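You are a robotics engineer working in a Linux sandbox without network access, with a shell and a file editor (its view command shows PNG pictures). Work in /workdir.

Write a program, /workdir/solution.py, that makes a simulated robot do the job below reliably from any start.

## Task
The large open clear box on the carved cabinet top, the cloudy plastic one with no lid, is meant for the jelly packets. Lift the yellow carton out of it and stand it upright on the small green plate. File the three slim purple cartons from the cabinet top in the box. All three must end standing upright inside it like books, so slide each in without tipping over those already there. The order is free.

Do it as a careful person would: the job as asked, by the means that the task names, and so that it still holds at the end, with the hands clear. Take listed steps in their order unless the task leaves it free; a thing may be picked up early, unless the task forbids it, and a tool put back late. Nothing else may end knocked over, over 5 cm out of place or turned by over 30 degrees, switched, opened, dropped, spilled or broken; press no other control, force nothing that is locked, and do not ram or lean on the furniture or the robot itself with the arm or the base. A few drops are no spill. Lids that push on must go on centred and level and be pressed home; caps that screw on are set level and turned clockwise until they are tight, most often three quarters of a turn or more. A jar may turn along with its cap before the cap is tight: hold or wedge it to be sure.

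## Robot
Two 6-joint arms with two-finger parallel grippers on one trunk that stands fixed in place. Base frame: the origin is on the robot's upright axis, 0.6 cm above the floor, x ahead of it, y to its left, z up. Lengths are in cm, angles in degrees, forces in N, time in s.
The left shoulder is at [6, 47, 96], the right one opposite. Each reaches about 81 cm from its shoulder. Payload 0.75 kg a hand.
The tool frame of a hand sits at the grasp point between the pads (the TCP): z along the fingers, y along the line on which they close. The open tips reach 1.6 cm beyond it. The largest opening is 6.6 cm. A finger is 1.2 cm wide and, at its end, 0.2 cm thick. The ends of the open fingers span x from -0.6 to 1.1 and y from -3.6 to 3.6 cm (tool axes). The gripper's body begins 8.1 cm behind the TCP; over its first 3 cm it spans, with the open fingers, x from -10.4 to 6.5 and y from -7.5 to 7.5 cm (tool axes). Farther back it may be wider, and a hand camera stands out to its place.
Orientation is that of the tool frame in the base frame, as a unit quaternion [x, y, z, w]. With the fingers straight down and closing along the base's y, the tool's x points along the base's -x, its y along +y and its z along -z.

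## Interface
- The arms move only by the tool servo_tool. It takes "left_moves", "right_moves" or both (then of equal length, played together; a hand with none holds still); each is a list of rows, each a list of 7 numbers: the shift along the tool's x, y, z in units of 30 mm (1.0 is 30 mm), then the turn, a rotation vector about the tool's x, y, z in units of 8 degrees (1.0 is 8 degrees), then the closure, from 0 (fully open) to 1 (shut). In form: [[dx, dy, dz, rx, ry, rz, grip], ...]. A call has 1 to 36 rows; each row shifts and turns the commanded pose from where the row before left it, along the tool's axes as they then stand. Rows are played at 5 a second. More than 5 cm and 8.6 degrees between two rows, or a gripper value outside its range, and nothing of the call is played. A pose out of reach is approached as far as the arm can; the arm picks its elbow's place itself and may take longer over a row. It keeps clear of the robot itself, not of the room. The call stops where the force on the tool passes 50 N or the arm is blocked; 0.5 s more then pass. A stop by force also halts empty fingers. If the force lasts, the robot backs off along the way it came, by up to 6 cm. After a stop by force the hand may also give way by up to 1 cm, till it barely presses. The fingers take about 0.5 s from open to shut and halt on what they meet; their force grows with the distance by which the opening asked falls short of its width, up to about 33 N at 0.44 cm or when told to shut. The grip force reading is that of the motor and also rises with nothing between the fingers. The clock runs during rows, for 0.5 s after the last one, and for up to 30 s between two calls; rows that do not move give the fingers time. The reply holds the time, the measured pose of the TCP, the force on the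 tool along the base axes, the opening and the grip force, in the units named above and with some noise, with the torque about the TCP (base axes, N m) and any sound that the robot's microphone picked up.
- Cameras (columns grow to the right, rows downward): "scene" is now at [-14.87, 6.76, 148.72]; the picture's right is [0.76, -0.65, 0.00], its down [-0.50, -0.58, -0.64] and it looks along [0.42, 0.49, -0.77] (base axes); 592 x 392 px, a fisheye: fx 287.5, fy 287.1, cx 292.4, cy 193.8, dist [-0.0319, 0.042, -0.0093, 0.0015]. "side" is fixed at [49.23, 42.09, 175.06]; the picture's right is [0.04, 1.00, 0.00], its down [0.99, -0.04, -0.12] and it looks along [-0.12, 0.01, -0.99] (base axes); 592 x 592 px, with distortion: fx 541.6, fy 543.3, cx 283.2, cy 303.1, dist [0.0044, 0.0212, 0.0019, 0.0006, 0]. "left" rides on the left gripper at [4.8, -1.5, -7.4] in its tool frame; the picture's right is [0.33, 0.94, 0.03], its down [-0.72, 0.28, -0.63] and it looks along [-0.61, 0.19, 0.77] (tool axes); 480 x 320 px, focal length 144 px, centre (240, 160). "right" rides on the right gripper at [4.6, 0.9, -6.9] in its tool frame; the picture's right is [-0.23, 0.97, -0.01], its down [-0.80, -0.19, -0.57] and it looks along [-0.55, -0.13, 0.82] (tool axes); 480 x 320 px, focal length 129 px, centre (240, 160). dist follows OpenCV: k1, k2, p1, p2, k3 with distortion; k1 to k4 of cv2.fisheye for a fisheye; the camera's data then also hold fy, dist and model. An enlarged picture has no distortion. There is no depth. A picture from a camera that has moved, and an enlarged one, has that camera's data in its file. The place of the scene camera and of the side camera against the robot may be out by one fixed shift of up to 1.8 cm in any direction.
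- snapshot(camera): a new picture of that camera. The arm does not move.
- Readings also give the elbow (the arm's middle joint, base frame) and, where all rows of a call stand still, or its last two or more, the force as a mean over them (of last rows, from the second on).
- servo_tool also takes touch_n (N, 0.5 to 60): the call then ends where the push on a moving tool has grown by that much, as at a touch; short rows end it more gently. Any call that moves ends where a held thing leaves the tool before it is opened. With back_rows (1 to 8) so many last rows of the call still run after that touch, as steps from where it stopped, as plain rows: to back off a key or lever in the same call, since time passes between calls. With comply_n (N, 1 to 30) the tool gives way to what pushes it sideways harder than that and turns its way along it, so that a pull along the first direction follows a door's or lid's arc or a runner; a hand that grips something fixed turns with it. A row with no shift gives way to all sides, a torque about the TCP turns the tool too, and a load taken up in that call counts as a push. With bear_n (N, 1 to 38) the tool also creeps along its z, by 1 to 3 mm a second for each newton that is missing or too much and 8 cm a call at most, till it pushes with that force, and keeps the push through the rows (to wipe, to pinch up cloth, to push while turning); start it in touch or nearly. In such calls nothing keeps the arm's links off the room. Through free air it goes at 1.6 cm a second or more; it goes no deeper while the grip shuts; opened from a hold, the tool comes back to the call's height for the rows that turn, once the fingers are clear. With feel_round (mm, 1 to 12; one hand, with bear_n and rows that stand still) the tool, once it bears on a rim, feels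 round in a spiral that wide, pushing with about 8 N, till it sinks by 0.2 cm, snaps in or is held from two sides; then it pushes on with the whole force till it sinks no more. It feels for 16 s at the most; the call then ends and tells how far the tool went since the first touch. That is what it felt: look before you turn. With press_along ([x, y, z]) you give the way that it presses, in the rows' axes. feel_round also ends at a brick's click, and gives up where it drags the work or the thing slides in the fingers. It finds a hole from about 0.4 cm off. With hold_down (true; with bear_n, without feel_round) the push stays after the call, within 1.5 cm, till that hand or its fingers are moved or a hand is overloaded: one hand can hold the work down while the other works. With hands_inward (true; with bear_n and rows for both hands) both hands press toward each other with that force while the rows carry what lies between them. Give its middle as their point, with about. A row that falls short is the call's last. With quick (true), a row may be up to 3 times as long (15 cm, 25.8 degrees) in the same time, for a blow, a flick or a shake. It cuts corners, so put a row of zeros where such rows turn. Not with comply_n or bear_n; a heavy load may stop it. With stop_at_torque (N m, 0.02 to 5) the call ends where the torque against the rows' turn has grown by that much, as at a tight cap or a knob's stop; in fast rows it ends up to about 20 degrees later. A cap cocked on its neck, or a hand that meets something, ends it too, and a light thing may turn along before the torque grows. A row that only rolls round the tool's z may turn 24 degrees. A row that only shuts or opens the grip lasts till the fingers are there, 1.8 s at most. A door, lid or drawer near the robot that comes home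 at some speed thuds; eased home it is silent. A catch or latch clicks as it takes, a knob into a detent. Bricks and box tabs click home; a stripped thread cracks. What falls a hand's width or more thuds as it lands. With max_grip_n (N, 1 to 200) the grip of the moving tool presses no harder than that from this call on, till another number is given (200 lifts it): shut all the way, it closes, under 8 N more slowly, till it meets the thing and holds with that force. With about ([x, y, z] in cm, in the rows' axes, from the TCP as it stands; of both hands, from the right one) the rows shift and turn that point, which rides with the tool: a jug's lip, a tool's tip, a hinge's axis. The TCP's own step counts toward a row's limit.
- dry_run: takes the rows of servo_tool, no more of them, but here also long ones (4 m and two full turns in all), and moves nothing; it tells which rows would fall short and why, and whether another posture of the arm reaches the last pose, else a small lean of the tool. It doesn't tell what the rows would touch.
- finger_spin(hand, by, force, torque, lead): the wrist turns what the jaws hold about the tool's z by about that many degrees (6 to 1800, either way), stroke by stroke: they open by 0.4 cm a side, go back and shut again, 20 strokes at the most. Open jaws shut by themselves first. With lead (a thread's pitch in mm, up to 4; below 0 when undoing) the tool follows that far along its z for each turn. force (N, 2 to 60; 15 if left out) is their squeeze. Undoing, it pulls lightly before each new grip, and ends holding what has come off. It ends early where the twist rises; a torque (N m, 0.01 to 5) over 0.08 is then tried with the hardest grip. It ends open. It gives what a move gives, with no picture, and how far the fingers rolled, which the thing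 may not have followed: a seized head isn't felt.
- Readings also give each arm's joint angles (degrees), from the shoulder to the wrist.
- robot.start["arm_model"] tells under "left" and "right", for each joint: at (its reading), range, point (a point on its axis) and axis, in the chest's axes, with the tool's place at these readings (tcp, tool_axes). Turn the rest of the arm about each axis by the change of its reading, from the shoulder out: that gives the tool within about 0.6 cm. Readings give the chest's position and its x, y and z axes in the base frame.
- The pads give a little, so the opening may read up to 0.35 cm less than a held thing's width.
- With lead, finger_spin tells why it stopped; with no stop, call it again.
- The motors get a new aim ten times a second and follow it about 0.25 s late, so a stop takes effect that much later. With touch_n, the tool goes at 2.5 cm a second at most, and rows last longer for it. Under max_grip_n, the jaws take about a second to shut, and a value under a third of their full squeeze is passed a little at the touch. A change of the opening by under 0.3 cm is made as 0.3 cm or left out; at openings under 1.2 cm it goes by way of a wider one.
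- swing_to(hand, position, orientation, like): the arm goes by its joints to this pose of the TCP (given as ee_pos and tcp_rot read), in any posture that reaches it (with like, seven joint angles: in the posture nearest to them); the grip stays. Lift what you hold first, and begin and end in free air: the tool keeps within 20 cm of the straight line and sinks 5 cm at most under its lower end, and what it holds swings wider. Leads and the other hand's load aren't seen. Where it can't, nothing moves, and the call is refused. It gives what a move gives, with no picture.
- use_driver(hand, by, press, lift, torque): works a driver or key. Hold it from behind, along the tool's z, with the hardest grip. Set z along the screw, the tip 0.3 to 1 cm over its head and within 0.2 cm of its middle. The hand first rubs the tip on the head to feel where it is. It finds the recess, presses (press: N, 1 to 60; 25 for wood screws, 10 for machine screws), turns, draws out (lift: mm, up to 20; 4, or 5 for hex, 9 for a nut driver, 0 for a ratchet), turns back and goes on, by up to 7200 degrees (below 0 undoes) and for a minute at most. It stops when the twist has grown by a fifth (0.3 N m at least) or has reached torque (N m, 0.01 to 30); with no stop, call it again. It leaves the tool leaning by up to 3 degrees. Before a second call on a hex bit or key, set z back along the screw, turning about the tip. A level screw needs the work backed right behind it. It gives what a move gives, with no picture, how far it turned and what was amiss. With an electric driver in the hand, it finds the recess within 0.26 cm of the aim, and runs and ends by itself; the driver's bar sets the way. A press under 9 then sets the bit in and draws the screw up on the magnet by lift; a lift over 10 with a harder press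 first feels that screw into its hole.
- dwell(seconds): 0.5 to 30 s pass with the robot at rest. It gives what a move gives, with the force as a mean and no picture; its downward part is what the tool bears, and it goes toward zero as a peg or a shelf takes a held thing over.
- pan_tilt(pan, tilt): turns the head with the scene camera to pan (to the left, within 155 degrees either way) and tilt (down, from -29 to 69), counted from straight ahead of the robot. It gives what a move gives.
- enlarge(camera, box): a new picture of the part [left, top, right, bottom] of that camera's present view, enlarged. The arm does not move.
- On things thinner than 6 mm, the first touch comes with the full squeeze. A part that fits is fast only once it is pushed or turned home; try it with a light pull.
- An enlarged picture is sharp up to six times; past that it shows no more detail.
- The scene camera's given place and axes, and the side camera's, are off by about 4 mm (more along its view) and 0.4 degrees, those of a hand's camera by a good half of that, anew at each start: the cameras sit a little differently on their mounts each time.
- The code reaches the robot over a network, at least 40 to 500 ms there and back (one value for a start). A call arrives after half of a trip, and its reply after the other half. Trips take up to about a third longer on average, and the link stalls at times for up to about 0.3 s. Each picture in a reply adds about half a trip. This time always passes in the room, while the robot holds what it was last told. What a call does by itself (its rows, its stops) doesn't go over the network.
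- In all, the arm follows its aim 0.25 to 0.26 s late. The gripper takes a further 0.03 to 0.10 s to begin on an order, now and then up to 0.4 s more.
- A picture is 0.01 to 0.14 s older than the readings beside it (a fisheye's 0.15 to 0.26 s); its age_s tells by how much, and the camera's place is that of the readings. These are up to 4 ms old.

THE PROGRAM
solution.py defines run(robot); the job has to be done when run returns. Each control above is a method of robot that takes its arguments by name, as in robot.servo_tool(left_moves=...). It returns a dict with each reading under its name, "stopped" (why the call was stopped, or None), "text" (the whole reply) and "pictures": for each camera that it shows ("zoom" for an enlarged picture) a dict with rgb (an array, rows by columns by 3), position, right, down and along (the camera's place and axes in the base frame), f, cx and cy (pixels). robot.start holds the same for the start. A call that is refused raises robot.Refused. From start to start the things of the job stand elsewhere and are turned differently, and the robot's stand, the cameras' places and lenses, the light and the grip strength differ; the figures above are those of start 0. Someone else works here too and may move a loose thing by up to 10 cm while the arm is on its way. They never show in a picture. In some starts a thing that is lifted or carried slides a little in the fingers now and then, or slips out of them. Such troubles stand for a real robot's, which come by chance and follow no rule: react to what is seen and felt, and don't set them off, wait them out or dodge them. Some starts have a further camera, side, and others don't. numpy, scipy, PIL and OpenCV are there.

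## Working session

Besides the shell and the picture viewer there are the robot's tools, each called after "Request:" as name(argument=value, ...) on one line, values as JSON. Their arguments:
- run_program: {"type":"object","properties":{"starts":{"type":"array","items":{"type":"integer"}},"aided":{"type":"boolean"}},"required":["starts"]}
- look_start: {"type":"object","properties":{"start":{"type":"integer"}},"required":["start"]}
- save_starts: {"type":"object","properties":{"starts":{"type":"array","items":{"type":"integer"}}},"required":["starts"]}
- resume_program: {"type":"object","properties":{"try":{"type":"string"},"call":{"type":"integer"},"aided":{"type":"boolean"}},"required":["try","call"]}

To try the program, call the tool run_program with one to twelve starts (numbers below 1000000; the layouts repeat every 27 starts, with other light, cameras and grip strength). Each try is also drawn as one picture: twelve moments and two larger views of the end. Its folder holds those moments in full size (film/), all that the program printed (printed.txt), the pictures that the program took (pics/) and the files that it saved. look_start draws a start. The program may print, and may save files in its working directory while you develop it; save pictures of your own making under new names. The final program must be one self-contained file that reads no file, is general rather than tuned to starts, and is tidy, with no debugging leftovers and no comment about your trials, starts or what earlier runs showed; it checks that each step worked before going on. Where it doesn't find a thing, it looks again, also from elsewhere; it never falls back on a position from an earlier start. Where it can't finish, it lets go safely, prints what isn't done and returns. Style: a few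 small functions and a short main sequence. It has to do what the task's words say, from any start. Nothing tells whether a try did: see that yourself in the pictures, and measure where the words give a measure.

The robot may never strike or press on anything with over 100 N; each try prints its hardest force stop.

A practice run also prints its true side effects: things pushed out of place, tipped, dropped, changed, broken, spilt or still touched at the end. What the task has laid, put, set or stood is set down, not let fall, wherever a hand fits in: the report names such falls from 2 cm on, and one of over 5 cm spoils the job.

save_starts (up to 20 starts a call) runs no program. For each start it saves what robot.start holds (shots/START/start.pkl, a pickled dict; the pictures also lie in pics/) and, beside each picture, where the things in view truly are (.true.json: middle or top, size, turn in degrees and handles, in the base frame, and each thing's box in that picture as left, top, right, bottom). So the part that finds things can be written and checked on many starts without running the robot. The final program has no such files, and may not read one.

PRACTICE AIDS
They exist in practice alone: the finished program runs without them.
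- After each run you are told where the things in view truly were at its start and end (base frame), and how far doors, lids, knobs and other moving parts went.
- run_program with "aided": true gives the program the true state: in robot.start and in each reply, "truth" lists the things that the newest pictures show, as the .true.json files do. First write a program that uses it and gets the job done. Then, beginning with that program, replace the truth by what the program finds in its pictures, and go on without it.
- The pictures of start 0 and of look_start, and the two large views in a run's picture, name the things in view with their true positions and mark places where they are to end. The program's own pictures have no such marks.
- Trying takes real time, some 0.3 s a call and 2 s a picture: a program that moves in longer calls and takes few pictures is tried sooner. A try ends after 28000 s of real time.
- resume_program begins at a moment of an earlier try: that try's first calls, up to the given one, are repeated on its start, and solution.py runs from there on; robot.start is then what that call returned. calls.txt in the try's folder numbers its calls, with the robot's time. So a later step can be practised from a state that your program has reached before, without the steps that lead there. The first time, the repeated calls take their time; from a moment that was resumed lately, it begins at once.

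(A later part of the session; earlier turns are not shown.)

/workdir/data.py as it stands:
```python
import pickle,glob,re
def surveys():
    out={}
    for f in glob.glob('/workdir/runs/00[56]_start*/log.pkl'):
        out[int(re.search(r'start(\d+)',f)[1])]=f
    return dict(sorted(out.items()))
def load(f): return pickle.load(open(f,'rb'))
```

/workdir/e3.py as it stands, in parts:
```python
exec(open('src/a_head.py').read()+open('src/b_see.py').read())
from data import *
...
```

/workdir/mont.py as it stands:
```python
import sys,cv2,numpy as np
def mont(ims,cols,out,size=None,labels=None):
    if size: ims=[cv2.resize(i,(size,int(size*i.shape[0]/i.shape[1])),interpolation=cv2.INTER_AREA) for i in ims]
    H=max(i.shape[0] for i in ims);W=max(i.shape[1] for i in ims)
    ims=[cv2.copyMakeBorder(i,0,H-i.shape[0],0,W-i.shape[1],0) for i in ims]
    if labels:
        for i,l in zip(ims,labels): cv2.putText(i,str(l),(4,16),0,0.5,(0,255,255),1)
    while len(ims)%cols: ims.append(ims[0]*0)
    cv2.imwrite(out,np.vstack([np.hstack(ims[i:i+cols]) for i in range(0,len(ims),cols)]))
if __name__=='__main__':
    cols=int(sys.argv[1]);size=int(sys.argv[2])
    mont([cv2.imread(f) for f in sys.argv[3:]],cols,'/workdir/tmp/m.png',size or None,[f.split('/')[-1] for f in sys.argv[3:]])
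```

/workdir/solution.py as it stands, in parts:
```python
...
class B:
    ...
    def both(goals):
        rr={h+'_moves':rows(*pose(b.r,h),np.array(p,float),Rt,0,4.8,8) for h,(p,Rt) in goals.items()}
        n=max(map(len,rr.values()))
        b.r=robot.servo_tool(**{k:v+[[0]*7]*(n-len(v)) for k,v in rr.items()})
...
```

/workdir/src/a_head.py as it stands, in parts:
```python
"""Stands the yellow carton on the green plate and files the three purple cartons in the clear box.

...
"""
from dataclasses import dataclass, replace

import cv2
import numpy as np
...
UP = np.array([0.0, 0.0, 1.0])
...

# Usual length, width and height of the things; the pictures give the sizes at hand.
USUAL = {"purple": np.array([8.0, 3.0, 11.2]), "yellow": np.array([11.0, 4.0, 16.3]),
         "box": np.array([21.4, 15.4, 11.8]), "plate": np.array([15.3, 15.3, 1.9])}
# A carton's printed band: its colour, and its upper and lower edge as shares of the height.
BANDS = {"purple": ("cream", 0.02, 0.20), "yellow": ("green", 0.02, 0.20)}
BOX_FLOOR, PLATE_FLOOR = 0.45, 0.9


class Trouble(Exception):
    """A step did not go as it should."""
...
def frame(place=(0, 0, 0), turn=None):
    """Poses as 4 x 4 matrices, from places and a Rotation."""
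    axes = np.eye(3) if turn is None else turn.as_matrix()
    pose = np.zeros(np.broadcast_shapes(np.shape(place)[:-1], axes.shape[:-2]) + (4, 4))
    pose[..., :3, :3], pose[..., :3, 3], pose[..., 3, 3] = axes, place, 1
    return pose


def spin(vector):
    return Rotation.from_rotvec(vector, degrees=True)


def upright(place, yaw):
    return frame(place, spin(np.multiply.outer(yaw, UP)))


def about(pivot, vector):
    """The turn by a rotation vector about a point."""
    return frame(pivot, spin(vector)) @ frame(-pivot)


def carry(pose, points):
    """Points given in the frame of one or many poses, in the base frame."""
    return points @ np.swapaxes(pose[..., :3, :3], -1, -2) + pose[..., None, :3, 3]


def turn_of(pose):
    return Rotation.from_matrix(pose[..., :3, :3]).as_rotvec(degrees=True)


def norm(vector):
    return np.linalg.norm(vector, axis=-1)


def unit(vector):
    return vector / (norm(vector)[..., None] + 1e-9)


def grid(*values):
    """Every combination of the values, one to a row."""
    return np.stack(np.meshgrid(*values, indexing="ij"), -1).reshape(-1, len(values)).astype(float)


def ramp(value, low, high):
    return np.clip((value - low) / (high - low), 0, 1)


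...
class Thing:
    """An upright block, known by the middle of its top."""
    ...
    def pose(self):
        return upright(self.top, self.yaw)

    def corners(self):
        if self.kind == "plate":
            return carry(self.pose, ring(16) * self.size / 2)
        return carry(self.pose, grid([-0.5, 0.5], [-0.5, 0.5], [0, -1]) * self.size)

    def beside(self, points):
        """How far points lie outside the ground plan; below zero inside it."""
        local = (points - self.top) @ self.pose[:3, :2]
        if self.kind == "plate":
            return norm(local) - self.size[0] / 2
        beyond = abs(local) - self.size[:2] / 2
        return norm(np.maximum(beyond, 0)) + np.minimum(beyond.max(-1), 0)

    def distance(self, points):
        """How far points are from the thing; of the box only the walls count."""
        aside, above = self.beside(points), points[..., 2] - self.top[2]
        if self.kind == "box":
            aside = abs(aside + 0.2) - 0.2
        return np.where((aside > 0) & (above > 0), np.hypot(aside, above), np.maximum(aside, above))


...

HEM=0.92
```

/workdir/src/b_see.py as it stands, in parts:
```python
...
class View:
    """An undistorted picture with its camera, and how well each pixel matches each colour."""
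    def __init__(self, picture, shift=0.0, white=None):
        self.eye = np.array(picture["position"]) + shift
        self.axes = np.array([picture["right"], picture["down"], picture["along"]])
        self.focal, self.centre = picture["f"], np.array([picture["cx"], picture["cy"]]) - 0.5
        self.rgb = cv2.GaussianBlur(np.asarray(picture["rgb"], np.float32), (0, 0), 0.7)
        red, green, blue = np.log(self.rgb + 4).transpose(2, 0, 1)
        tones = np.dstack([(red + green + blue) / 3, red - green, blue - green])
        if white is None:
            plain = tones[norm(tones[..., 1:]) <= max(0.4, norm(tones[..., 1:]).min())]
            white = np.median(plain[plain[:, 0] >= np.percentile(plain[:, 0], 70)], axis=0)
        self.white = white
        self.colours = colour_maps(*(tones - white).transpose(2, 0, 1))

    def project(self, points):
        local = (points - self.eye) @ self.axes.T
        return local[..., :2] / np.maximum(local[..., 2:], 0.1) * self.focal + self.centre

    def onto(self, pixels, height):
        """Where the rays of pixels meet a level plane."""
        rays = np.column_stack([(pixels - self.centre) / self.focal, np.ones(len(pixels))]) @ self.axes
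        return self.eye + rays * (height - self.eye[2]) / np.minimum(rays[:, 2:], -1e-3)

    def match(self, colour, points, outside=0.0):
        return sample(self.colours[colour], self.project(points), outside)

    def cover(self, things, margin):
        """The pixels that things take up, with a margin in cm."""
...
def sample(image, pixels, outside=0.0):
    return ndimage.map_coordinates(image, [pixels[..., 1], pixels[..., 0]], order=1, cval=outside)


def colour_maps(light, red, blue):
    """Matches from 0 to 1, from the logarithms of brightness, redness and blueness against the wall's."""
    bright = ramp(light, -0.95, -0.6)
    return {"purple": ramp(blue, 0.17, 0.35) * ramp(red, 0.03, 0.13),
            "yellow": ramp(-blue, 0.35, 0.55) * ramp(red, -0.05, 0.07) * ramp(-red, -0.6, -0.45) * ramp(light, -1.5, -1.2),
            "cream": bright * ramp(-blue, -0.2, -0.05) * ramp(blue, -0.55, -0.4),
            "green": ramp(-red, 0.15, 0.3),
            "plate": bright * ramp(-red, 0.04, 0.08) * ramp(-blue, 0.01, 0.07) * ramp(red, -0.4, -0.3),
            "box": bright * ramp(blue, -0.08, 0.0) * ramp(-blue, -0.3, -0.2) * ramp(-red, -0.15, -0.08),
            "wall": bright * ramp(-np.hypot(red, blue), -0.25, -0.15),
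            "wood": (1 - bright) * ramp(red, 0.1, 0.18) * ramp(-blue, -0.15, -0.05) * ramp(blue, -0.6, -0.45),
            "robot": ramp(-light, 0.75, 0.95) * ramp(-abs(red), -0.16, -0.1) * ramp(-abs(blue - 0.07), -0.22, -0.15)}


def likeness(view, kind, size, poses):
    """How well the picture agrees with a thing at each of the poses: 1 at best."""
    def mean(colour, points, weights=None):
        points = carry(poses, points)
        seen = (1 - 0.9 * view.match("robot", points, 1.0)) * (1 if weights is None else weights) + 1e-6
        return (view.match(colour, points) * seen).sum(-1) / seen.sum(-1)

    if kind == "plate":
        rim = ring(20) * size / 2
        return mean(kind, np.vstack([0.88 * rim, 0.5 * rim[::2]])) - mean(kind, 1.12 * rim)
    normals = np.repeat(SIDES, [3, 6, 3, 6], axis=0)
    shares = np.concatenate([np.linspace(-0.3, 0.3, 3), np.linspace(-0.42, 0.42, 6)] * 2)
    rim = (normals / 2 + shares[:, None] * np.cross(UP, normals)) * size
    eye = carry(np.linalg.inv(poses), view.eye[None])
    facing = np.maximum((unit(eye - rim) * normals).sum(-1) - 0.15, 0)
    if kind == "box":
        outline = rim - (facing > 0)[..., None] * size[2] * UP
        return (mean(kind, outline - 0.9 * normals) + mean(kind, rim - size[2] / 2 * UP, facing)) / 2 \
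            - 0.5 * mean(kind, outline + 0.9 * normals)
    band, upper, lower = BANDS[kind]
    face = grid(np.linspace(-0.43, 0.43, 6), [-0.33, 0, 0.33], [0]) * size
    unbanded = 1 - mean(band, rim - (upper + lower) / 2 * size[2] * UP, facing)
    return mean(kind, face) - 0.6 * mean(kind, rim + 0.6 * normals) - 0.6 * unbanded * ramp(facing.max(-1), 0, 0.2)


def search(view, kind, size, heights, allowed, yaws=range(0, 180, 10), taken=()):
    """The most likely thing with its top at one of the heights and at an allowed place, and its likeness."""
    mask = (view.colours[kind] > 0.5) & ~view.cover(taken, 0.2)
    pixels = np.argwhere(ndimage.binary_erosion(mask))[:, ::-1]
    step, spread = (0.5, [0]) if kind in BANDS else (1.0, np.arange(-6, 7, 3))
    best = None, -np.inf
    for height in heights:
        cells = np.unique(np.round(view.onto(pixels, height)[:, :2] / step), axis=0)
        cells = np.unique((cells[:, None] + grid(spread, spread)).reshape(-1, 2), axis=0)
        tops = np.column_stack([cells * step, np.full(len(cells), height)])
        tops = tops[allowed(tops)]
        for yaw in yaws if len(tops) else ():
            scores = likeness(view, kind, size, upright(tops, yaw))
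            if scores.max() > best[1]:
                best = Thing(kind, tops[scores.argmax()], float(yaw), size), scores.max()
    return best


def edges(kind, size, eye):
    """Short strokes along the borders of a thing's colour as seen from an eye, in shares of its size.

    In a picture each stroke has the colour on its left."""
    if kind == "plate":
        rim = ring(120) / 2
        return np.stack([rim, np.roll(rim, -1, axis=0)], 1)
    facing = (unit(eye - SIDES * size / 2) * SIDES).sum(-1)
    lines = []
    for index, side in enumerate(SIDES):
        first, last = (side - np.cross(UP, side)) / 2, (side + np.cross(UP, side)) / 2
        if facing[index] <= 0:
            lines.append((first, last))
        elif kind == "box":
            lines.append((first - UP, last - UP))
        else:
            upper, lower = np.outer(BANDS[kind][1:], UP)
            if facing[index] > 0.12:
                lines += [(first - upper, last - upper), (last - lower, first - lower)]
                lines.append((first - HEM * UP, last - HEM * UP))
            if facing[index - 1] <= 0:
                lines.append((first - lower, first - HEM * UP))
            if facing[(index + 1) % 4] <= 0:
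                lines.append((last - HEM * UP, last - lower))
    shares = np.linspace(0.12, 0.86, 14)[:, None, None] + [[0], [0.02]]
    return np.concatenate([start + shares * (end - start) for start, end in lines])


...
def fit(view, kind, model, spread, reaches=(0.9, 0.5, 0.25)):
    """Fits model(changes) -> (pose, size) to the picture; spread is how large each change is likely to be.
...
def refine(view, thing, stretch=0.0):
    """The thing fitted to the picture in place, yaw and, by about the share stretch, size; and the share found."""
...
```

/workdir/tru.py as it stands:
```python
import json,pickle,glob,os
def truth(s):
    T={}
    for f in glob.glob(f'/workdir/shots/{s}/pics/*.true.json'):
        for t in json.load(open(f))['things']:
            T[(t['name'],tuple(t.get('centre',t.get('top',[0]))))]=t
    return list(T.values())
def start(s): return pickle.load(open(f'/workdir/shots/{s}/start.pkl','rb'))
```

View /workdir/tmp/m.png

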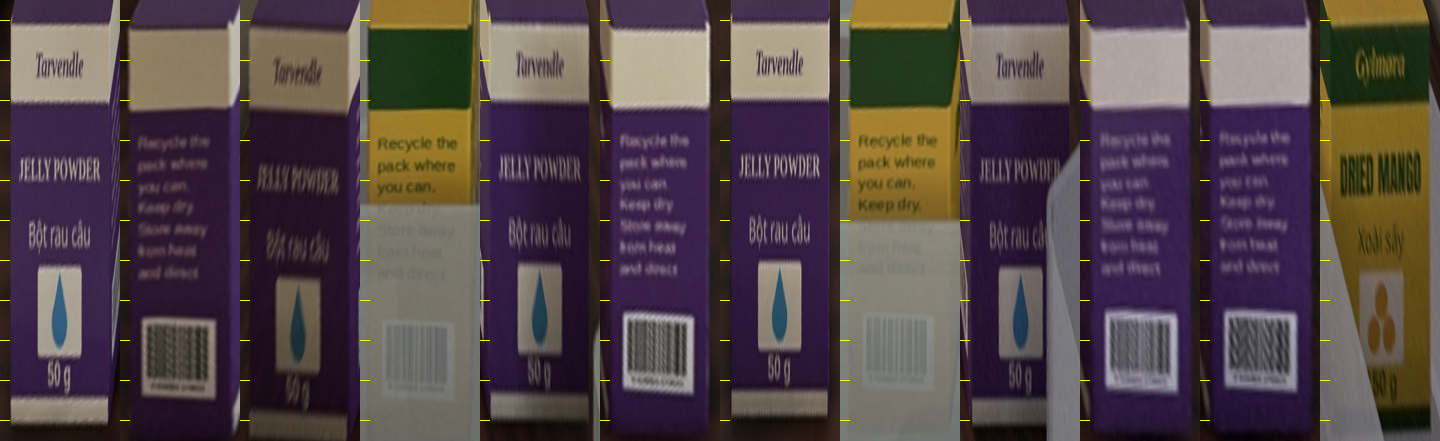

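```bash
cd /workdir && python3 - <<'E'
import re
a=open('src/a_head.py').read().replace("HEM=0.92\n","")
a=a.replace('''# A carton's printed band: its colour, and its upper and lower edge as shares of the height.
BANDS = {"purple": ("cream", 0.02, 0.20), "yellow": ("green", 0.02, 0.20)}''','''# The cartons' print: a band round the head and a hem on the broad faces, in shares of the height from the top.
BANDS = {"purple": "cream", "yellow": "green"}
BAND_TOP, BAND_FOOT, HEM = 0.015, 0.21, 0.94''')
open('src/a_head.py','w').write(a)
b=open('src/b_see.py').read()
b=b.replace("    band, upper, lower = BANDS[kind]\n","").replace("mean(band, rim - (upper + lower) / 2 * size[2] * UP, facing)","mean(BANDS[kind], rim - BAND_FOOT / 2 * size[2] * UP, facing)")
b=b.replace("upper, lower = np.outer(BANDS[kind][1:], UP)","upper, lower, foot = np.outer([BAND_TOP, BAND_FOOT, HEM if side[1] else 1], UP)")
b=b.replace('''                lines += [(first - upper, last - upper), (last - lower, first - lower)]
                lines.append((first - HEM * UP, last - HEM * UP))
''','''                lines += [(first - upper, last - upper), (last - lower, first - lower), (first - foot, last - foot)]
''').replace("first - HEM * UP","first - foot").replace("last - HEM * UP","last - foot")
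open('src/b_see.py','w').write(b)
E
cat > src/c_room.py <<'E'
class Room:
    """The cabinet top and what else the hands must avoid: the wall behind it and the bystanders on it.

    Its own frame has x along the back edge and y away from the wall."""

    def __init__(self, view, level, things):
        self.level = level
        wood = ndimage.binary_opening(cv2.blur(view.colours["wood"], (3, 3)) > 0.4, iterations=2)
        parts, _ = ndimage.label(wood)
        cabinet = parts == np.bincount(parts[view.cover(things, 4) & wood], minlength=1).argmax()
        hull = view.onto(cv2.convexHull(np.argwhere(cabinet)[:, ::-1].astype(np.int32))[:, 0], level)
        self.pose = self.back_edge(view, cabinet)
        along = carry(np.linalg.inv(self.pose), hull)[:, 0]
        self.ends = along.min(), along.max()
        self.depth = max(carry(np.linalg.inv(self.pose), thing.corners())[:, 1].max() for thing in things)
        self.origin = np.array([self.ends[0] - 10, -4, 0])
        self.room_left = self.distance_map(view, things)

    def back_edge(self, view, cabinet):
        """The frame of the straight line on which most of the wood's far border lies."""
        columns = np.flatnonzero(cabinet.any(0))
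        border = view.onto(np.column_stack([columns, cabinet.argmax(0)[columns]]), self.level)
        starts, ends = (border[::8][index] for index in np.triu_indices(len(border[::8]), 4))
        normals = unit(np.cross(ends - starts, UP))
        close = abs(border @ normals.T - (starts * normals).sum(1)) < 0.7
        best = close.sum(0).argmax()
        return upright(border[close[:, best]].mean(0), np.degrees(np.arctan2(-normals[best, 0], normals[best, 1])))

    def distance_map(self, view, things):
        """The distance from each cubic cm over the top to what the picture can't show to be free."""
        shape = (int(np.ptp(self.ends)) + 20, 56, 42)
        local = grid(*map(np.arange, shape)).reshape(*shape, 3) + self.origin
        pixels = view.project(carry(self.pose, local.reshape(-1, 3))).reshape(*shape, 2)
        deck = Thing("deck", DECK.top, 0, DECK.size * [1, 1, 0])
        known = view.cover([*things, deck], 1.0) | (view.colours["purple"] > 0.5)
        parts, _ = ndimage.label(ndimage.binary_opening(view.colours["robot"] > 0.5, iterations=2))
        known |= ndimage.binary_dilation(np.isin(parts, parts[view.cover([deck], 0) & (parts > 0)]), iterations=4)
        unclear = ndimage.binary_opening(~known & (cv2.blur(view.colours["wood"], (3, 3)) < 0.35), iterations=3)
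        dark = ndimage.binary_opening(~known & (view.colours["wall"] < 0.5), iterations=2)
        on_top = (local[..., 0] > self.ends[0] + 3) & (local[..., 0] < self.ends[1] - 3) \
            & (local[..., 1] > 3) & (local[..., 1] < max(self.depth, 26)) & (local[..., 2] <= TALLEST)
        solid = np.cumprod(sample(unclear.astype(float), pixels, 1.0) > 0.5, axis=2) > 0
        solid |= (sample(dark.astype(float), pixels[:, :, 15:18]) > 0.5).all(2)[..., None] & (local[..., 1] < 11)
        solid &= on_top
        return ndimage.distance_transform_edt(~solid) - 0.5 if solid.any() else np.full(shape, 50.0)

    def from_wall(self, points):
        return (points - self.pose[:3, 3]) @ self.pose[:3, 1]

    def from_bystanders(self, points):
        local = (points - self.pose[:3, 3]) @ self.pose[:3, :3] - self.origin
        return ndimage.map_coordinates(self.room_left, np.moveaxis(local, -1, 0), order=1, cval=50.0)


E
cat >> src/a_head.py <<'E'
DECK = Thing("deck", np.array([-10.0, 0, 83.5]), 0.0, np.array([57.0, 122, 4]))
TALLEST = 26


E
cat > e4.py <<'E'
exec(open('src/a_head.py').read()+open('src/b_see.py').read()+open('src/c_room.py').read())
from data import *
from mont import mont
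import time,sys
np.set_printoptions(precision=2,suppress=True,linewidth=200)
ims=[];labs=[]
def draw(im,v,t,c):
    cv2.polylines(im,[cv2.convexHull((v.project(t.corners())*16).astype(np.int32))],True,c,1,cv2.LINE_AA,4)
for s,f in surveys().items():
    L=load(f);l=[l for l in L if l[0]=='wide'][0];T=l[4]
    from tru import truth
    T=truth(s%27)
    v=View(l[2]);g=lambda n:[t for t in T if t['name'].startswith(n) and len(t['size'])==3]
    j=g('jelly')[0];lev=j['foot_top_z'][0];k=np.array(j['size'])[[0,0,2]]/USUAL['purple'][[0,0,2]]
    things=[];out=[];t0=time.time()
    for kind,name,fl in(('yellow','dried',.45),('purple','jelly',0),('purple','jelly',0),('purple','jelly',0),('purple',None,0),('box','food',0),('plate','small',0)):
        size=USUAL[kind]*k
        al=(lambda p:norm(p[:,:2]-things[0].top[:2])<{'box':12,'plate':60,'purple':70}[kind]) if things else lambda p:norm(p[:,:2])<100
        th,sc=search(v,kind,size,[lev+fl+size[2]],al,[0] if kind=='plate' else range(0,180,10),[t for t in things if t.kind==kind])
        if name is None: out.append(f'4th {sc:.2f}');continue
        r,fo=refine(v,th,0.03);things.append(r)
        t=min(g(name),key=lambda t:norm(np.array(t['centre'][:2])-r.top[:2]))
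        e=r.top[:2]-t['centre'][:2]
        if kind=='yellow':e0=e
        out.append(f"{kind[:2]} {sc:.2f}/{fo:.2f} "+(f"{(e-e0).round(1)} {(r.size/t['size'])[:3 if kind=='box' else 1]} " if kind in('box','plate') else f"{e.round(1)} " if kind=='yellow' else '')+(f"{(r.yaw-t['yaw']+90)%180-90:.0f}" if kind!='plate' else ''))
    t1=time.time();room=Room(v,lev,things)
    print(s,' | '.join(out),f'{t1-t0:.1f} {time.time()-t1:.1f} d{room.depth:.0f}')
    im=l[2]['rgb'][...,::-1].copy();im=cv2.convertScaleAbs(im,alpha=1.4)
    for t in things:draw(im,v,t,(0,255,0))
    e=v.project(carry(room.pose,np.array([[room.ends[0],0,0],[room.ends[1],0,0],[room.ends[1],room.depth,0],[room.ends[0],room.depth,0]])))
    cv2.polylines(im,[e.astype(np.int32)],True,(255,255,0))
    H=(room.room_left<0).sum(2)
    for i,jj in np.argwhere(H>0):
        p=v.project(carry(room.pose,np.array([[i,jj,0]])+room.origin))[0].astype(int)
        cv2.circle(im,tuple(map(int,p)),1,(0,int(255-H[i,jj]*9),255) if H[i,jj]>14 else (255,100,0),-1)
    cv2.polylines(im,[v.project(DECK.corners()[[0,4,6,2]]).astype(np.int32)],False,(255,0,255))
    c=int(v.project(things[0].top)[1])
    ims.append(im[max(0,c-60):c+140]);labs.append(s)
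mont(ims,3,'tmp/m.png',None,labs)
E
python3 e4.py
```

```text
0 ye 0.76/0.74 [ 0.5 -0.8] -1 | pu 0.99/0.91 -0 | pu 0.98/0.73 -1 | pu 0.95/0.84 -1 | 4th -inf | bo 0.91/0.91 [ 0.1 -0. ] [1.02 1.   1.01] -1 | pl 1.00/1.00 [-0.4  0. ] [1.02]  1.0 0.1 d32
1 ye 0.93/0.76 [0.4 0.4] -0 | pu 0.97/0.83 -0 | pu 0.94/0.78 -1 | pu 0.91/0.75 0 | 4th -inf | bo 0.88/0.93 [0. 0.] [1.02 1.   0.99] -0 | pl 1.00/1.00 [-0.4  0.5] [1.03]  1.2 0.0 d27
2 ye 0.99/0.69 [ 0.9 -0.1] 1 | pu 0.96/0.88 1 | pu 0.92/0.89 2 | pu 0.88/0.74 -1 | 4th -inf | bo 0.92/0.79 [0.1 0. ] [1.02 0.99 1.  ] 0 | pl 1.00/1.00 [-0.1  0.4] [1.02]  1.1 0.1 d31
3 ye 1.00/0.72 [1.5 1.1] -1 | pu 0.95/0.89 -0 | pu 0.95/0.76 -1 | pu 0.66/0.79 2 | 4th -inf | bo 0.81/0.66 [-0.  0.] [1.03 1.01 1.  ] -1 | pl 0.86/0.54 [-0.6  0.5] [1.04]  1.2 0.1 d28
4 ye 0.99/0.77 [ 0.5 -0.8] 0 | pu 0.96/0.89 -0 | pu 0.92/0.83 1 | pu 0.92/0.87 4 | 4th -inf | bo 0.94/0.91 [ 0.1 -0.1] [1.01 0.99 1.  ] 0 | pl 1.00/1.00 [-0.3  0. ] [1.01]  1.4 0.1 d27
5 ye 0.99/0.69 [0.6 1. ] 0 | pu 0.99/0.89 0 | pu 0.98/0.90 -1 | pu 0.96/0.91 1 | 4th -inf | bo 0.90/0.93 [-0.1 -0. ] [1.01 1.   0.99] 0 | pl 1.00/1.00 [-0.7  0.2] [1.02]  1.0 0.1 d31
6 ye 0.94/0.67 [0.6 0.8] -0 | pu 0.99/0.92 -3 | pu 0.99/0.82 -1 | pu 0.97/0.91 1 | 4th -inf | bo 0.80/0.62 [-0.2  0. ] [1. 1. 1.] -1 | pl 0.89/0.66 [-1.   0.3] [1.02]  1.0 0.1 d28
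7 ye 0.89/0.76 [ 1.  -0.4] 1 | pu 0.98/0.89 -0 | pu 0.95/0.93 3 | pu 0.91/0.91 -0 | 4th -inf | bo 0.93/0.91 [ 0.2 -0. ] [1.01 0.99 0.99] 0 | pl 1.00/1.00 [-0.4 -0. ] [1.01]  1.2 0.1 d27
8 ye 0.98/0.71 [-0.3 -0.4] -1 | pu 0.98/0.85 -1 | pu 0.97/0.89 -0 | pu 0.95/0.90 2 | 4th -inf | bo 0.81/0.66 [0. 0.] [1.02 1.   1.  ] -1 | pl 0.98/0.70 [-0.4  0.5] [1.03]  1.5 0.1 d27
9 ye 0.99/0.70 [ 0.6 -0.4] -0 | pu 1.00/0.81 -0 | pu 0.99/0.88 -1 | pu 0.98/0.84 -1 | 4th -inf | bo 0.91/0.93 [ 0. -0.] [1.02 1.01 1.  ] -0 | pl 1.00/0.98 [-0.2  0.3] [1.03]  1.3 0.1 d31
10 ye 1.00/0.68 [0.4 0.1] 0 | pu 0.99/0.91 1 | pu 0.90/0.84 -0 | pu 0.88/0.84 1 | 4th -inf | bo 0.90/0.79 [ 0.1 -0. ] [1.   0.99 0.99] 0 | pl 0.99/1.00 [-0.3 -0.1] [1.]  1.1 0.1 d29
11 ye 1.00/0.72 [ 1.3 -0.7] 0 | pu 0.97/0.84 -2 | pu 0.96/0.79 -0 | pu 0.93/0.97 0 | 4th -inf | bo 0.93/0.86 [ 0.1 -0. ] [1.02 1.   1.  ] 0 | pl 0.91/0.83 [-0.4 -0. ] [1.01]  1.3 0.1 d28
12 ye 0.89/0.76 [ 0.2 -0.6] -1 | pu 1.00/0.88 -0 | pu 0.99/0.91 1 | pu 0.95/0.85 -0 | 4th -inf | bo 0.90/0.88 [ 0.  -0.1] [1.01 0.99 0.98] -0 | pl 1.00/1.00 [-0.5  0.1] [1.01]  1.3 0.1 d30
13 ye 0.96/0.73 [0.5 0.7] 1 | pu 0.98/0.94 1 | pu 0.97/0.93 -0 | pu 0.97/0.91 1 | 4th -inf | bo 0.93/0.88 [ 0.1 -0. ] [1.   0.98 0.99] 0 | pl 1.00/1.00 [-0.4 -0.1] [1.]  1.2 0.1 d30
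14 ye 0.95/0.70 [ 1.9 -0.6] -0 | pu 0.98/0.86 0 | pu 0.96/0.91 -1 | pu 0.96/0.93 1 | 4th -inf | bo 0.85/0.93 [0. 0.] [1.03 1.01 1.  ] -0 | pl 1.00/1.00 [0.  0.7] [1.03]  1.4 0.1 d32
16 ye 1.00/0.69 [1.  0.5] -1 | pu 0.95/0.74 0 | pu 0.94/0.68 1 | pu 0.84/0.88 2 | 4th -inf | bo 0.81/0.68 [0.  0.1] [1.01 0.99 1.  ] -0 | pl 0.75/0.28 [-0.7  0. ] [0.99]  1.2 0.1 d6
17 ye 0.90/0.76 [ 0.4 -0. ] -0 | pu 1.00/0.96 -0 | pu 0.97/0.89 -2 | pu 0.91/0.89 0 | 4th -inf | bo 0.97/0.93 [0.1 0. ] [1.01 1.   0.99] -1 | pl 0.93/0.88 [-0.2  0.2] [1.01]  1.4 0.1 d31
18 ye 0.96/0.76 [0.8 0.3] -0 | pu 0.98/0.96 -0 | pu 0.92/0.94 3 | pu 0.79/0.89 1 | 4th 0.62 | bo 0.91/0.93 [ 0.1 -0. ] [1.01 0.99 1.  ] -0 | pl 1.00/1.00 [-0.5  0.1] [1.01]  1.4 0.1 d31
20 ye 1.00/0.78 [ 0.7 -0.2] -0 | pu 0.88/0.89 -0 | pu 0.80/0.83 1 | pu 0.77/0.78 2 | 4th -inf | bo 0.93/0.68 [ 0.1 -0. ] [1.02 1.   0.99] -1 | pl 0.95/1.00 [-0.1  0.3] [1.02]  1.6 0.1 d27
21 ye 0.90/0.67 [1.8 0.5] -0 | pu 0.99/0.91 0 | pu 0.97/0.88 0 | pu 0.95/0.85 0 | 4th -inf | bo 0.81/0.84 [-0.1 -0.1] [1.03 1.02 1.01] 0 | pl 0.80/0.99 [-1.   0.3] [1.03]  1.2 0.1 d34
22 ye 1.00/0.73 [-0.1  0.3] 1 | pu 0.92/0.88 1 | pu 0.92/0.84 0 | pu 0.92/0.91 3 | 4th -inf | bo 0.86/0.82 [ 0.1 -0.1] [1.01 0.98 0.99] 0 | pl 1.00/1.00 [-0.4 -0.2] [1.02]  1.2 0.1 d30
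25 ye 0.99/0.68 [ 2.1 -0.1] 0 | pu 0.99/0.93 2 | pu 0.91/0.77 0 | pu 0.19/0.21 -22 | 4th 0.12 | bo 0.87/0.91 [0.1 0. ] [1.02 1.   1.  ] 0 | pl 1.00/1.00 [-0.1  0.5] [1.03]  1.1 0.1 d32
26 ye 0.96/0.77 [ 1.2 -0.1] -0 | pu 0.96/0.90 -1 | pu 0.93/0.91 1 | pu 0.89/0.81 0 | 4th -inf | bo 0.93/0.93 [ 0.1 -0. ] [1.01 1.   0.99] -0 | pl 1.00/1.00 [-0.2  0.4] [1.02]  1.2 0.1 d28
43 ye 0.96/0.69 [0.7 0.9] -0 | pu 0.96/0.67 1 | pu 0.91/0.69 -1 | pu 0.79/0.89 1 | 4th -inf | bo 0.78/0.62 [0.1 0. ] [1.01 0.99 1.  ] -1 | pl 0.78/0.26 [-0.6  0.3] [0.99]  1.1 0.0 d5
```

View /workdir/tmp/m.png

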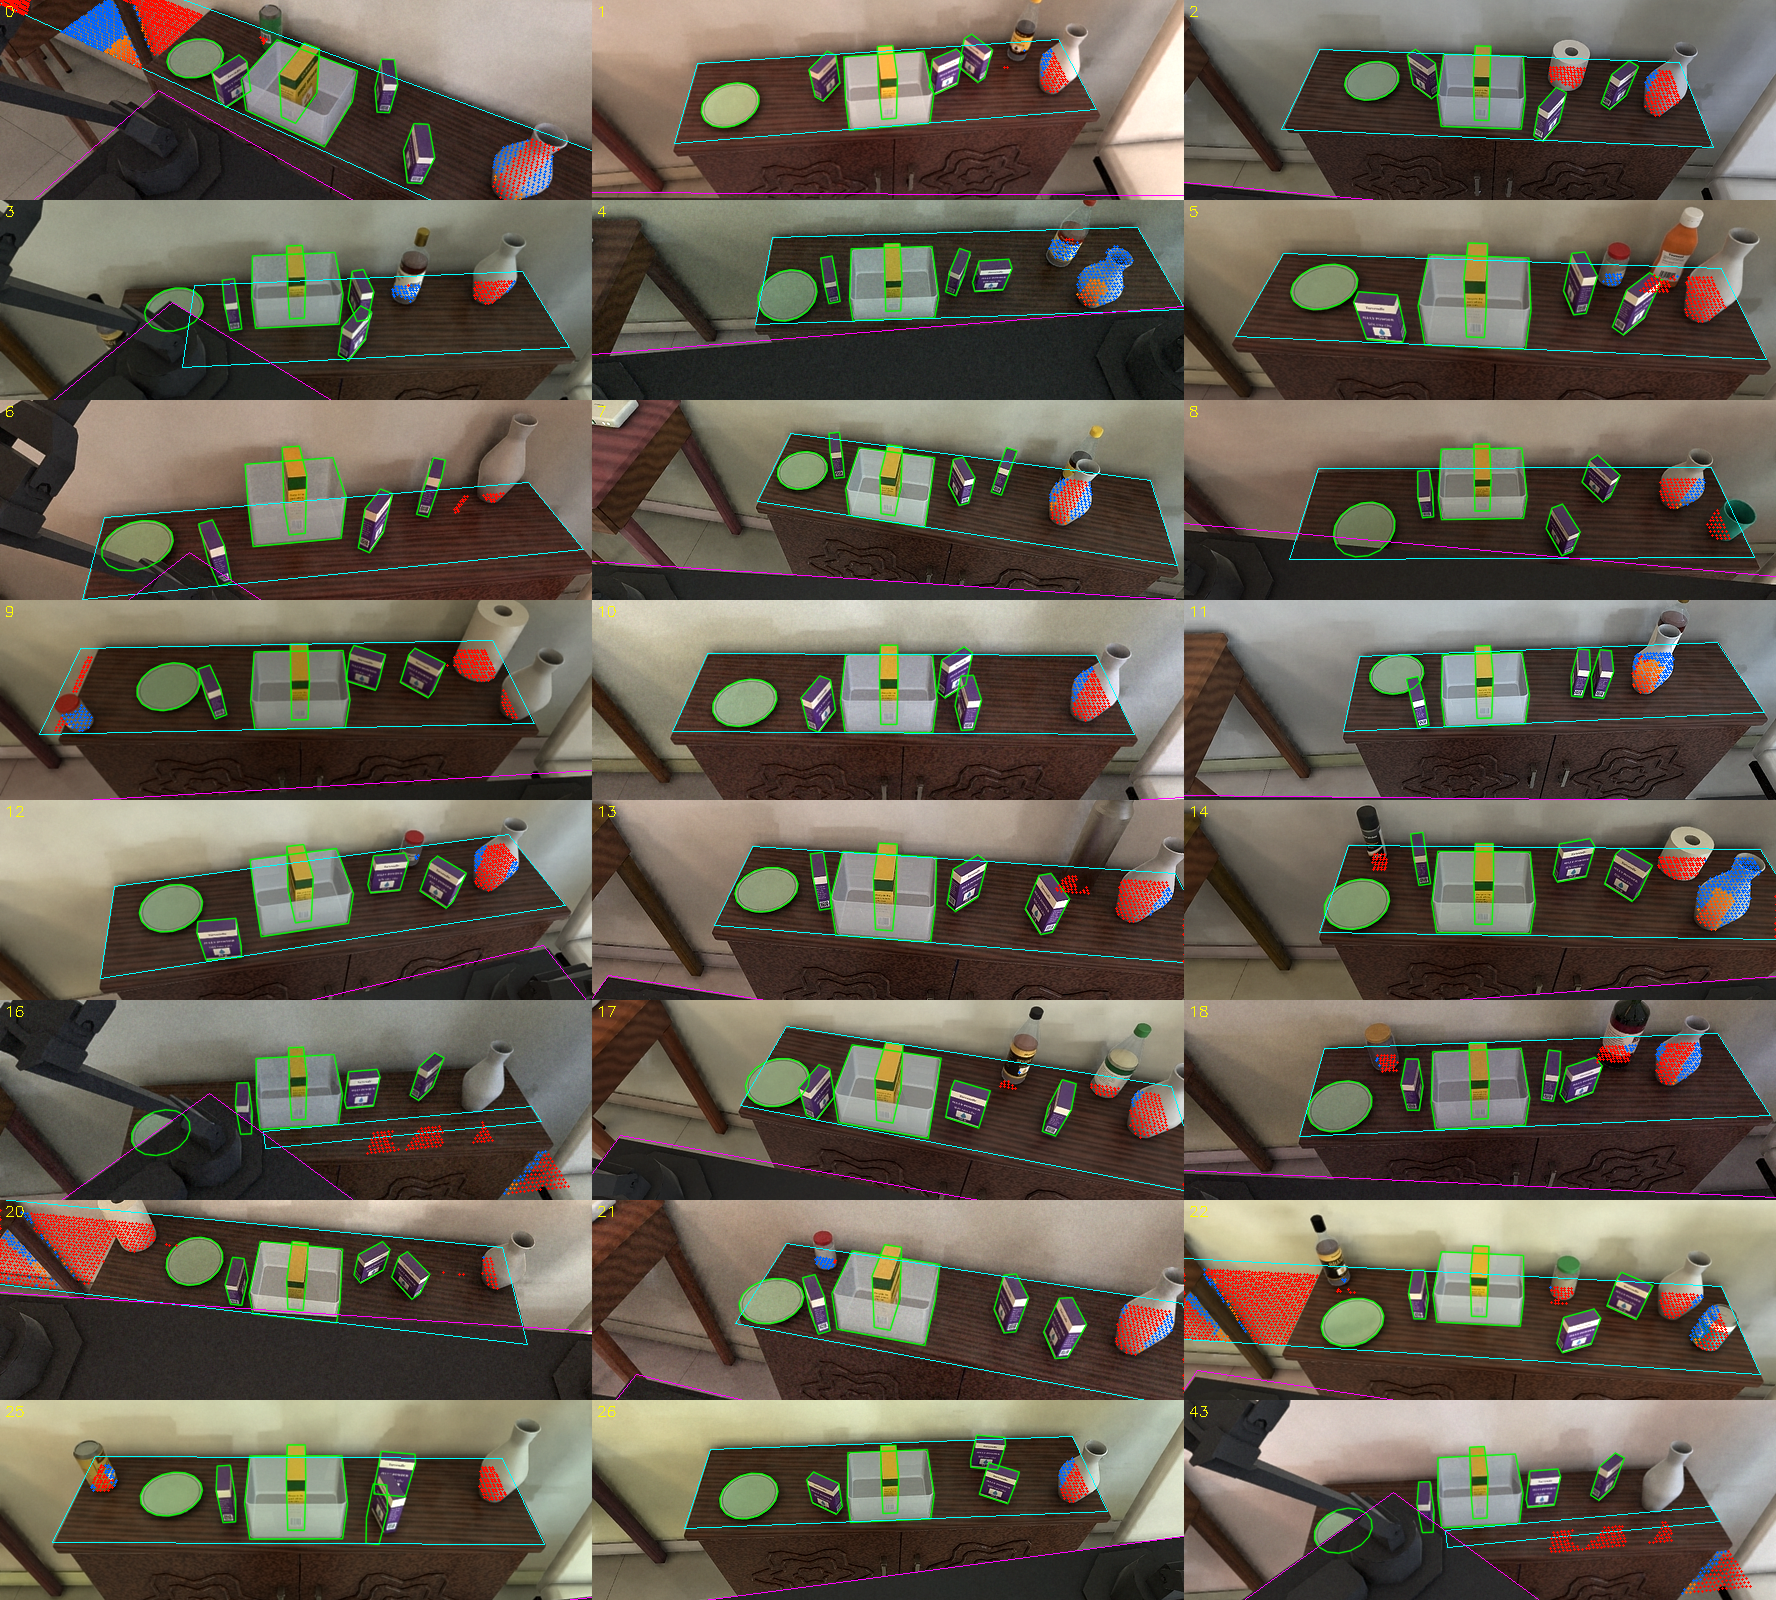

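```bash
cd /workdir && python3 - <<'E'
a=open('src/a_head.py').read()
a=a.replace('[15.3, 15.3, 1.9]','[15.5, 15.5, 1.6]')
a=a.replace('''DECK = Thing("deck", np.array([-10.0, 0, 83.5]), 0.0, np.array([57.0, 122, 4]))
TALLEST = 26
''','''DECK = Thing("deck", np.array([-10.0, 0, 83.5]), 0.0, np.array([56.0, 121, 4]))  # the robot's own platform
''').replace('''BOX_FLOOR, PLATE_FLOOR = 0.45, 0.9
''','''FLOOR = {"box": 0.45, "plate": 0.9}  # over the cabinet top
TALLEST = 26  # taken for a bystander whose top can't be made out
GRIP_FORCE = 15
FULL_OPENING = 6.6
''').replace('''def ramp(''','''def wrap(angle):
    return (angle + 180) % 360 - 180


def bearing(vector):
    return np.degrees(np.arctan2(vector[..., 1], vector[..., 0]))


def ramp(''').replace('''    def beside(self''','''    def holds(self, other):
        return self.beside(other.top) < 0

    def beside(self''')
open('src/a_head.py','w').write(a)
b=open('src/b_see.py').read()
i=b.index('def search(');j=b.index('def edges(')
b=b[:i]+'''def search(view, kind, size, heights, allowed):
    """Likely places of a thing with its top at one of the heights and where allowed, the best first."""
    pixels = np.argwhere(ndimage.binary_erosion(view.colours[kind] > 0.5))[:, ::-1]
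    step, spread = (0.5, [0]) if kind in BANDS else (1.0, np.arange(-6, 7, 3))
    tops = []
    for height in heights:
        cells = np.unique(np.round(view.onto(pixels, height)[:, :2] / step), axis=0)
        cells = np.unique((cells[:, None] + grid(spread, spread)).reshape(-1, 2), axis=0)
        tops.append(np.column_stack([cells * step, np.full(len(cells), height)]))
    tops = np.vstack(tops)
    tops = tops[allowed(tops)]
    if not len(tops):
        return
    yaws = [0.0] if kind == "plate" else np.arange(0.0, 180, 10)
    scores = np.array([likeness(view, kind, size, upright(tops, yaw)) for yaw in yaws])
    while scores.max() > 0.35:
        yaw, place = np.unravel_index(scores.argmax(), scores.shape)
        yield Thing(kind, tops[place], yaws[yaw], size)
        scores[:, norm(tops - tops[place]) < 0.8 * size[1]] = 0


'''+b[j:]
b+='''def find(view, kind, size, heights, allowed, stretch=0.0):
    """The upright things of a kind that the picture shows, the clearest first."""
    rated = []
    for guess in islice(search(view, kind, size, heights, allowed), 10):
        thing, found = refine(view, guess, stretch)
        rated.append((likeness(view, kind, thing.size, thing.pose) + found, thing))
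    things = []
    for quality, thing in sorted(rated, key=lambda pair: -pair[0]):
        own = view.cover([thing], 0) & (view.colours[kind] > 0.5)
        unexplained = (own & ~view.cover(things, 0.2)).sum() > 0.3 * own.sum()
        if quality > 0.85 and unexplained and all(other.beside(thing.top) > 0.35 * size[1] for other in things):
            things.append(thing)
            thing.quality = quality  #DBG
    return things


'''
b=b.replace('''"cream": bright * ramp(-blue, -0.2, -0.05) * ramp(blue, -0.55, -0.4),''','''"cream": ramp(light - red, -1.35, -1.1) * ramp(-blue, -0.22, -0.08) * ramp(blue, -0.55, -0.4),''')
open('src/b_see.py','w').write(b)
a=open('src/a_head.py').read().replace("from dataclasses import dataclass, replace\n","from dataclasses import dataclass, replace\nfrom itertools import islice, permutations\n");open('src/a_head.py','w').write(a)
E
cat > src/c_room.py <<'E'
class Room:
    """The cabinet top, the wall behind it and the bystanders on it.

    Its own frame has x along the back edge and y away from the wall."""

    def __init__(self, view, level, things):
        wood = ndimage.binary_opening(cv2.blur(view.colours["wood"], (3, 3)) > 0.4, iterations=2)
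        parts, _ = ndimage.label(wood)
        cabinet = np.isin(parts, parts[view.cover(things, 3) & wood])
        self.pose = back_edge(view, cabinet, level)
        along = self.local(view.onto(np.argwhere(cabinet)[:, ::-1], level))[:, 0]
        plan = self.local(np.vstack([thing.corners() for thing in things]))
        self.ends = max(along.min(), plan[:, 0].min() - 25), min(along.max(), plan[:, 0].max() + 25)
        self.sure = plan[:, 0].min(), plan[:, 0].max(), plan[:, 1].max()
        self.origin = np.array([self.ends[0] - 10, -4, 0])
        self.distances = self.distance_map(view, things)

    def local(self, points):
        return (points - self.pose[:3, 3]) @ self.pose[:3, :3]

    def from_bystanders(self, points):
        cells = np.moveaxis(self.local(points) - self.origin, -1, 0)
        return ndimage.map_coordinates(self.distances, cells, order=1, cval=50.0)

    def distance_map(self, view, things):
        """The distance from each cubic cm over the top to the nearest that the picture doesn't show to be free."""
        shape = (int(np.ptp(self.ends)) + 20, 56, 42)
        local = grid(*map(np.arange, shape)) + self.origin
        pixels = view.project(carry(self.pose, local))
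        against_wall = (self.local(view.onto(pixels, self.pose[2, 3]))[:, 1] < -3).reshape(shape)
        x, y, z = local.T.reshape(3, *shape)
        known = view.cover(things, 1.0) | (view.colours["purple"] > 0.5) | own_body(view)

        def shows(mask, grain):
            return sample(ndimage.binary_opening(mask & ~known, iterations=grain) * 1.0, pixels).reshape(shape) > 0.5

        unclear = shows(cv2.blur(view.colours["wood"], (3, 3)) < 0.35, 3)
        solid = np.cumprod(ndimage.grey_closing(unclear, (1, 1, 7), mode="nearest")
                           & np.maximum.accumulate(unclear, axis=2), axis=2) > 0
        dark = shows(view.colours["wall"] < 0.3, 2) & against_wall & (z >= 12) & (z <= TALLEST)
        solid |= (dark.sum(2) >= 3)[..., None] & (y < 9)
        solid &= (x > self.ends[0] + 3) & (x < self.ends[1] - 3) & (y > 3) & (y < max(self.sure[2], 26)) & (z <= TALLEST)
        return ndimage.distance_transform_edt(~solid) - 0.5 if solid.any() else np.full(shape, 50.0)


def back_edge(view, cabinet, level):
    """The frame of the straight line that bounds the cabinet's pixels on the far side."""
    columns = np.flatnonzero(cabinet.any(0))
    if len(columns) < 100:
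        raise Trouble("the cabinet top is not in view")
    border = view.onto(np.column_stack([columns, cabinet.argmax(0)[columns]]), level)
    starts, ends = (border[::8][index] for index in np.triu_indices(len(border[::8]), 4))
    normals = unit(np.cross(ends - starts, UP))
    ahead = border @ normals.T - (starts * normals).sum(1)
    best = ((abs(ahead) < 0.6).sum(0) - 0.7 * ((ahead < -1.5) & (ahead > -25)).sum(0)).argmax()
    return upright(border[abs(ahead[:, best]) < 0.6].mean(0), bearing(normals[best]) - 90)


def own_body(view):
    """The pixels of the robot's platform and of all the black that hangs together with it."""
    deck = view.cover([replace(DECK, size=DECK.size * [1, 1, 0])], 0.5)
    parts, _ = ndimage.label(ndimage.binary_opening(view.colours["robot"] > 0.5, iterations=2))
    return deck | ndimage.binary_dilation(np.isin(parts, parts[deck & (parts > 0)]), iterations=4)


E
cat > src/d_arm.py <<'E'
# ---------------------------------------------------------------- arms

def tool_turn(yaw, roll, pitch):
    """The hand's orientation: fingers down and leaning ahead by pitch, with the hand camera behind them."""
    return Rotation.from_euler("ZXY", np.stack(np.broadcast_arrays(yaw, roll, 180 - pitch), -1), degrees=True)


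def tool_angles(pose):
    yaw, roll, pitch = Rotation.from_matrix(pose[:3, :3]).as_euler("ZXY", degrees=True)
    return np.array([yaw, roll, wrap(180 - pitch)])


def raised(pose, height):
    return frame(height * UP) @ pose


class Arm:
    """One arm: pose is where its hand is read to be, aim is where it was told to be."""

    def __init__(self, robot, side):
        self.robot, self.side, self.closure, self.load = robot, side, 0.0, None
        model, picture = robot.start["arm_model"][side], robot.start["pictures"][side]
        joints = np.array([*model["point"], model["tcp"]])[[1, 3, 5, 7]]
        self.shoulder = joints[0] + robot.start["chest position"]
        self.upper, self.fore, self.hand = norm(np.diff(joints, axis=0))
        self.rest = frame(self.shoulder + [26, 0, 26], tool_turn(0, 0, 30))
        self.read(robot.start)
        self.aim = self.pose
        camera = carry(np.linalg.inv(self.pose), (picture["position"] - 0.9 * np.array(picture["along"]))[None])[0]
        rail = grid([-1.2, 1.2], np.linspace(-6.5, 6.5, 5), [-9.2], [1.3])
        self.body = np.vstack([rail, [*camera, 1.3], [-8.2, 0, -12, 2.8], [0, 0, -14, 3.5], [0, 0, -20, 4]])

    def read(self, reply):
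        self.pose = frame(reply[f"{self.side}_ee_pos"], Rotation.from_quat(reply[f"{self.side}_tcp_rot"]))
        self.opening, self.lift = reply[f"{self.side}_opening"], reply[f"{self.side}_wrist_force"][2]

    def wrist(self, poses):
        return poses[..., :3, 3] - self.hand * poses[..., :3, 2] - self.shoulder

    def spare_reach(self, poses):
        """How much farther out the wrist could go; the upper arm can't sink quite to the level."""
        wrist, lowest = self.wrist(poses), np.radians(12)
        stretched = np.sqrt(np.maximum((self.upper + self.fore - 1.2) ** 2 - wrist[..., 2] ** 2, 0))
        drop = np.maximum(self.upper * np.sin(lowest) - wrist[..., 2], 0)
        bent = self.upper * np.cos(lowest) + np.sqrt(np.maximum(self.fore ** 2 - drop ** 2, 0))
        return np.minimum(stretched, bent) - norm(wrist[..., :2])

    def twist(self, poses):
        """About how far the wrist is rolled from its middle."""
        return wrap(bearing(poses[..., :3, 1]) - 90 - bearing(self.wrist(poses)))

    def leaned(self, pose):
        """The pose leaned toward the shoulder, about the foot of the load, as far as the reach asks."""
        pivot = pose[:3, 3] if self.load is None else carry(pose, self.load).mean(0)
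        poses = about(pivot, np.outer(np.arange(0, 60, 0.5), unit(np.cross(self.wrist(pose), UP)))) @ pose
        return poses[np.minimum(self.spare_reach(poses), 0).argmax()]

    def play(self, rows, **options):
        rows = [[*map(float, row), self.closure] for row in rows]
        for first in range(0, len(rows), 36):
            reply = self.robot.servo_tool(**{f"{self.side}_moves": rows[first:first + 36]}, **options)
            self.read(reply)
            off = np.linalg.inv(self.pose) @ self.aim
            dbg("  mv", self.side[0], len(rows), self.pose[:3, 3], "lag", self.pose[:3, 3] - self.aim[:3, 3], "F", reply[f"{self.side}_wrist_force"], self.opening, reply["t"], reply["stopped"] or "", *[l for l in reply["text"].split("\n") if "short" in l or "ound" in l or "hear" in l])  #DBG
            if reply["stopped"] or norm(off[:3, 3]) > 5 or norm(turn_of(off)) > 12:
                self.aim = self.pose
                raise Trouble(f"the {self.side} arm stopped: {reply['stopped'] or 'it fell short'}")

    def follow(self, poses, stride):
        """Takes the aim through the poses in straight lines, by at most stride a row."""
        rows = []
        for pose in poses:
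            step = np.linalg.inv(self.aim) @ pose
            shift, turn = step[:3, 3], turn_of(step)
            count = int(np.ceil(max(norm(shift) / stride, norm(turn) / 8) - 1e-3))
            rows += [[*spin(-turn * done / count).apply(shift) / count / 3, *turn / count / 8] for done in range(count)]
            self.aim = pose
        self.play(rows + [np.zeros(6)])

    def steer(self, goal, stride=1.5, rough=0.0, tries=4):
        """Goes straight to the goal, and aims past it until the soft joints have brought the hand there."""
        for _ in range(tries):
            shift, turn = goal[:3, 3] - self.pose[:3, 3], turn_of(goal @ np.linalg.inv(self.pose))
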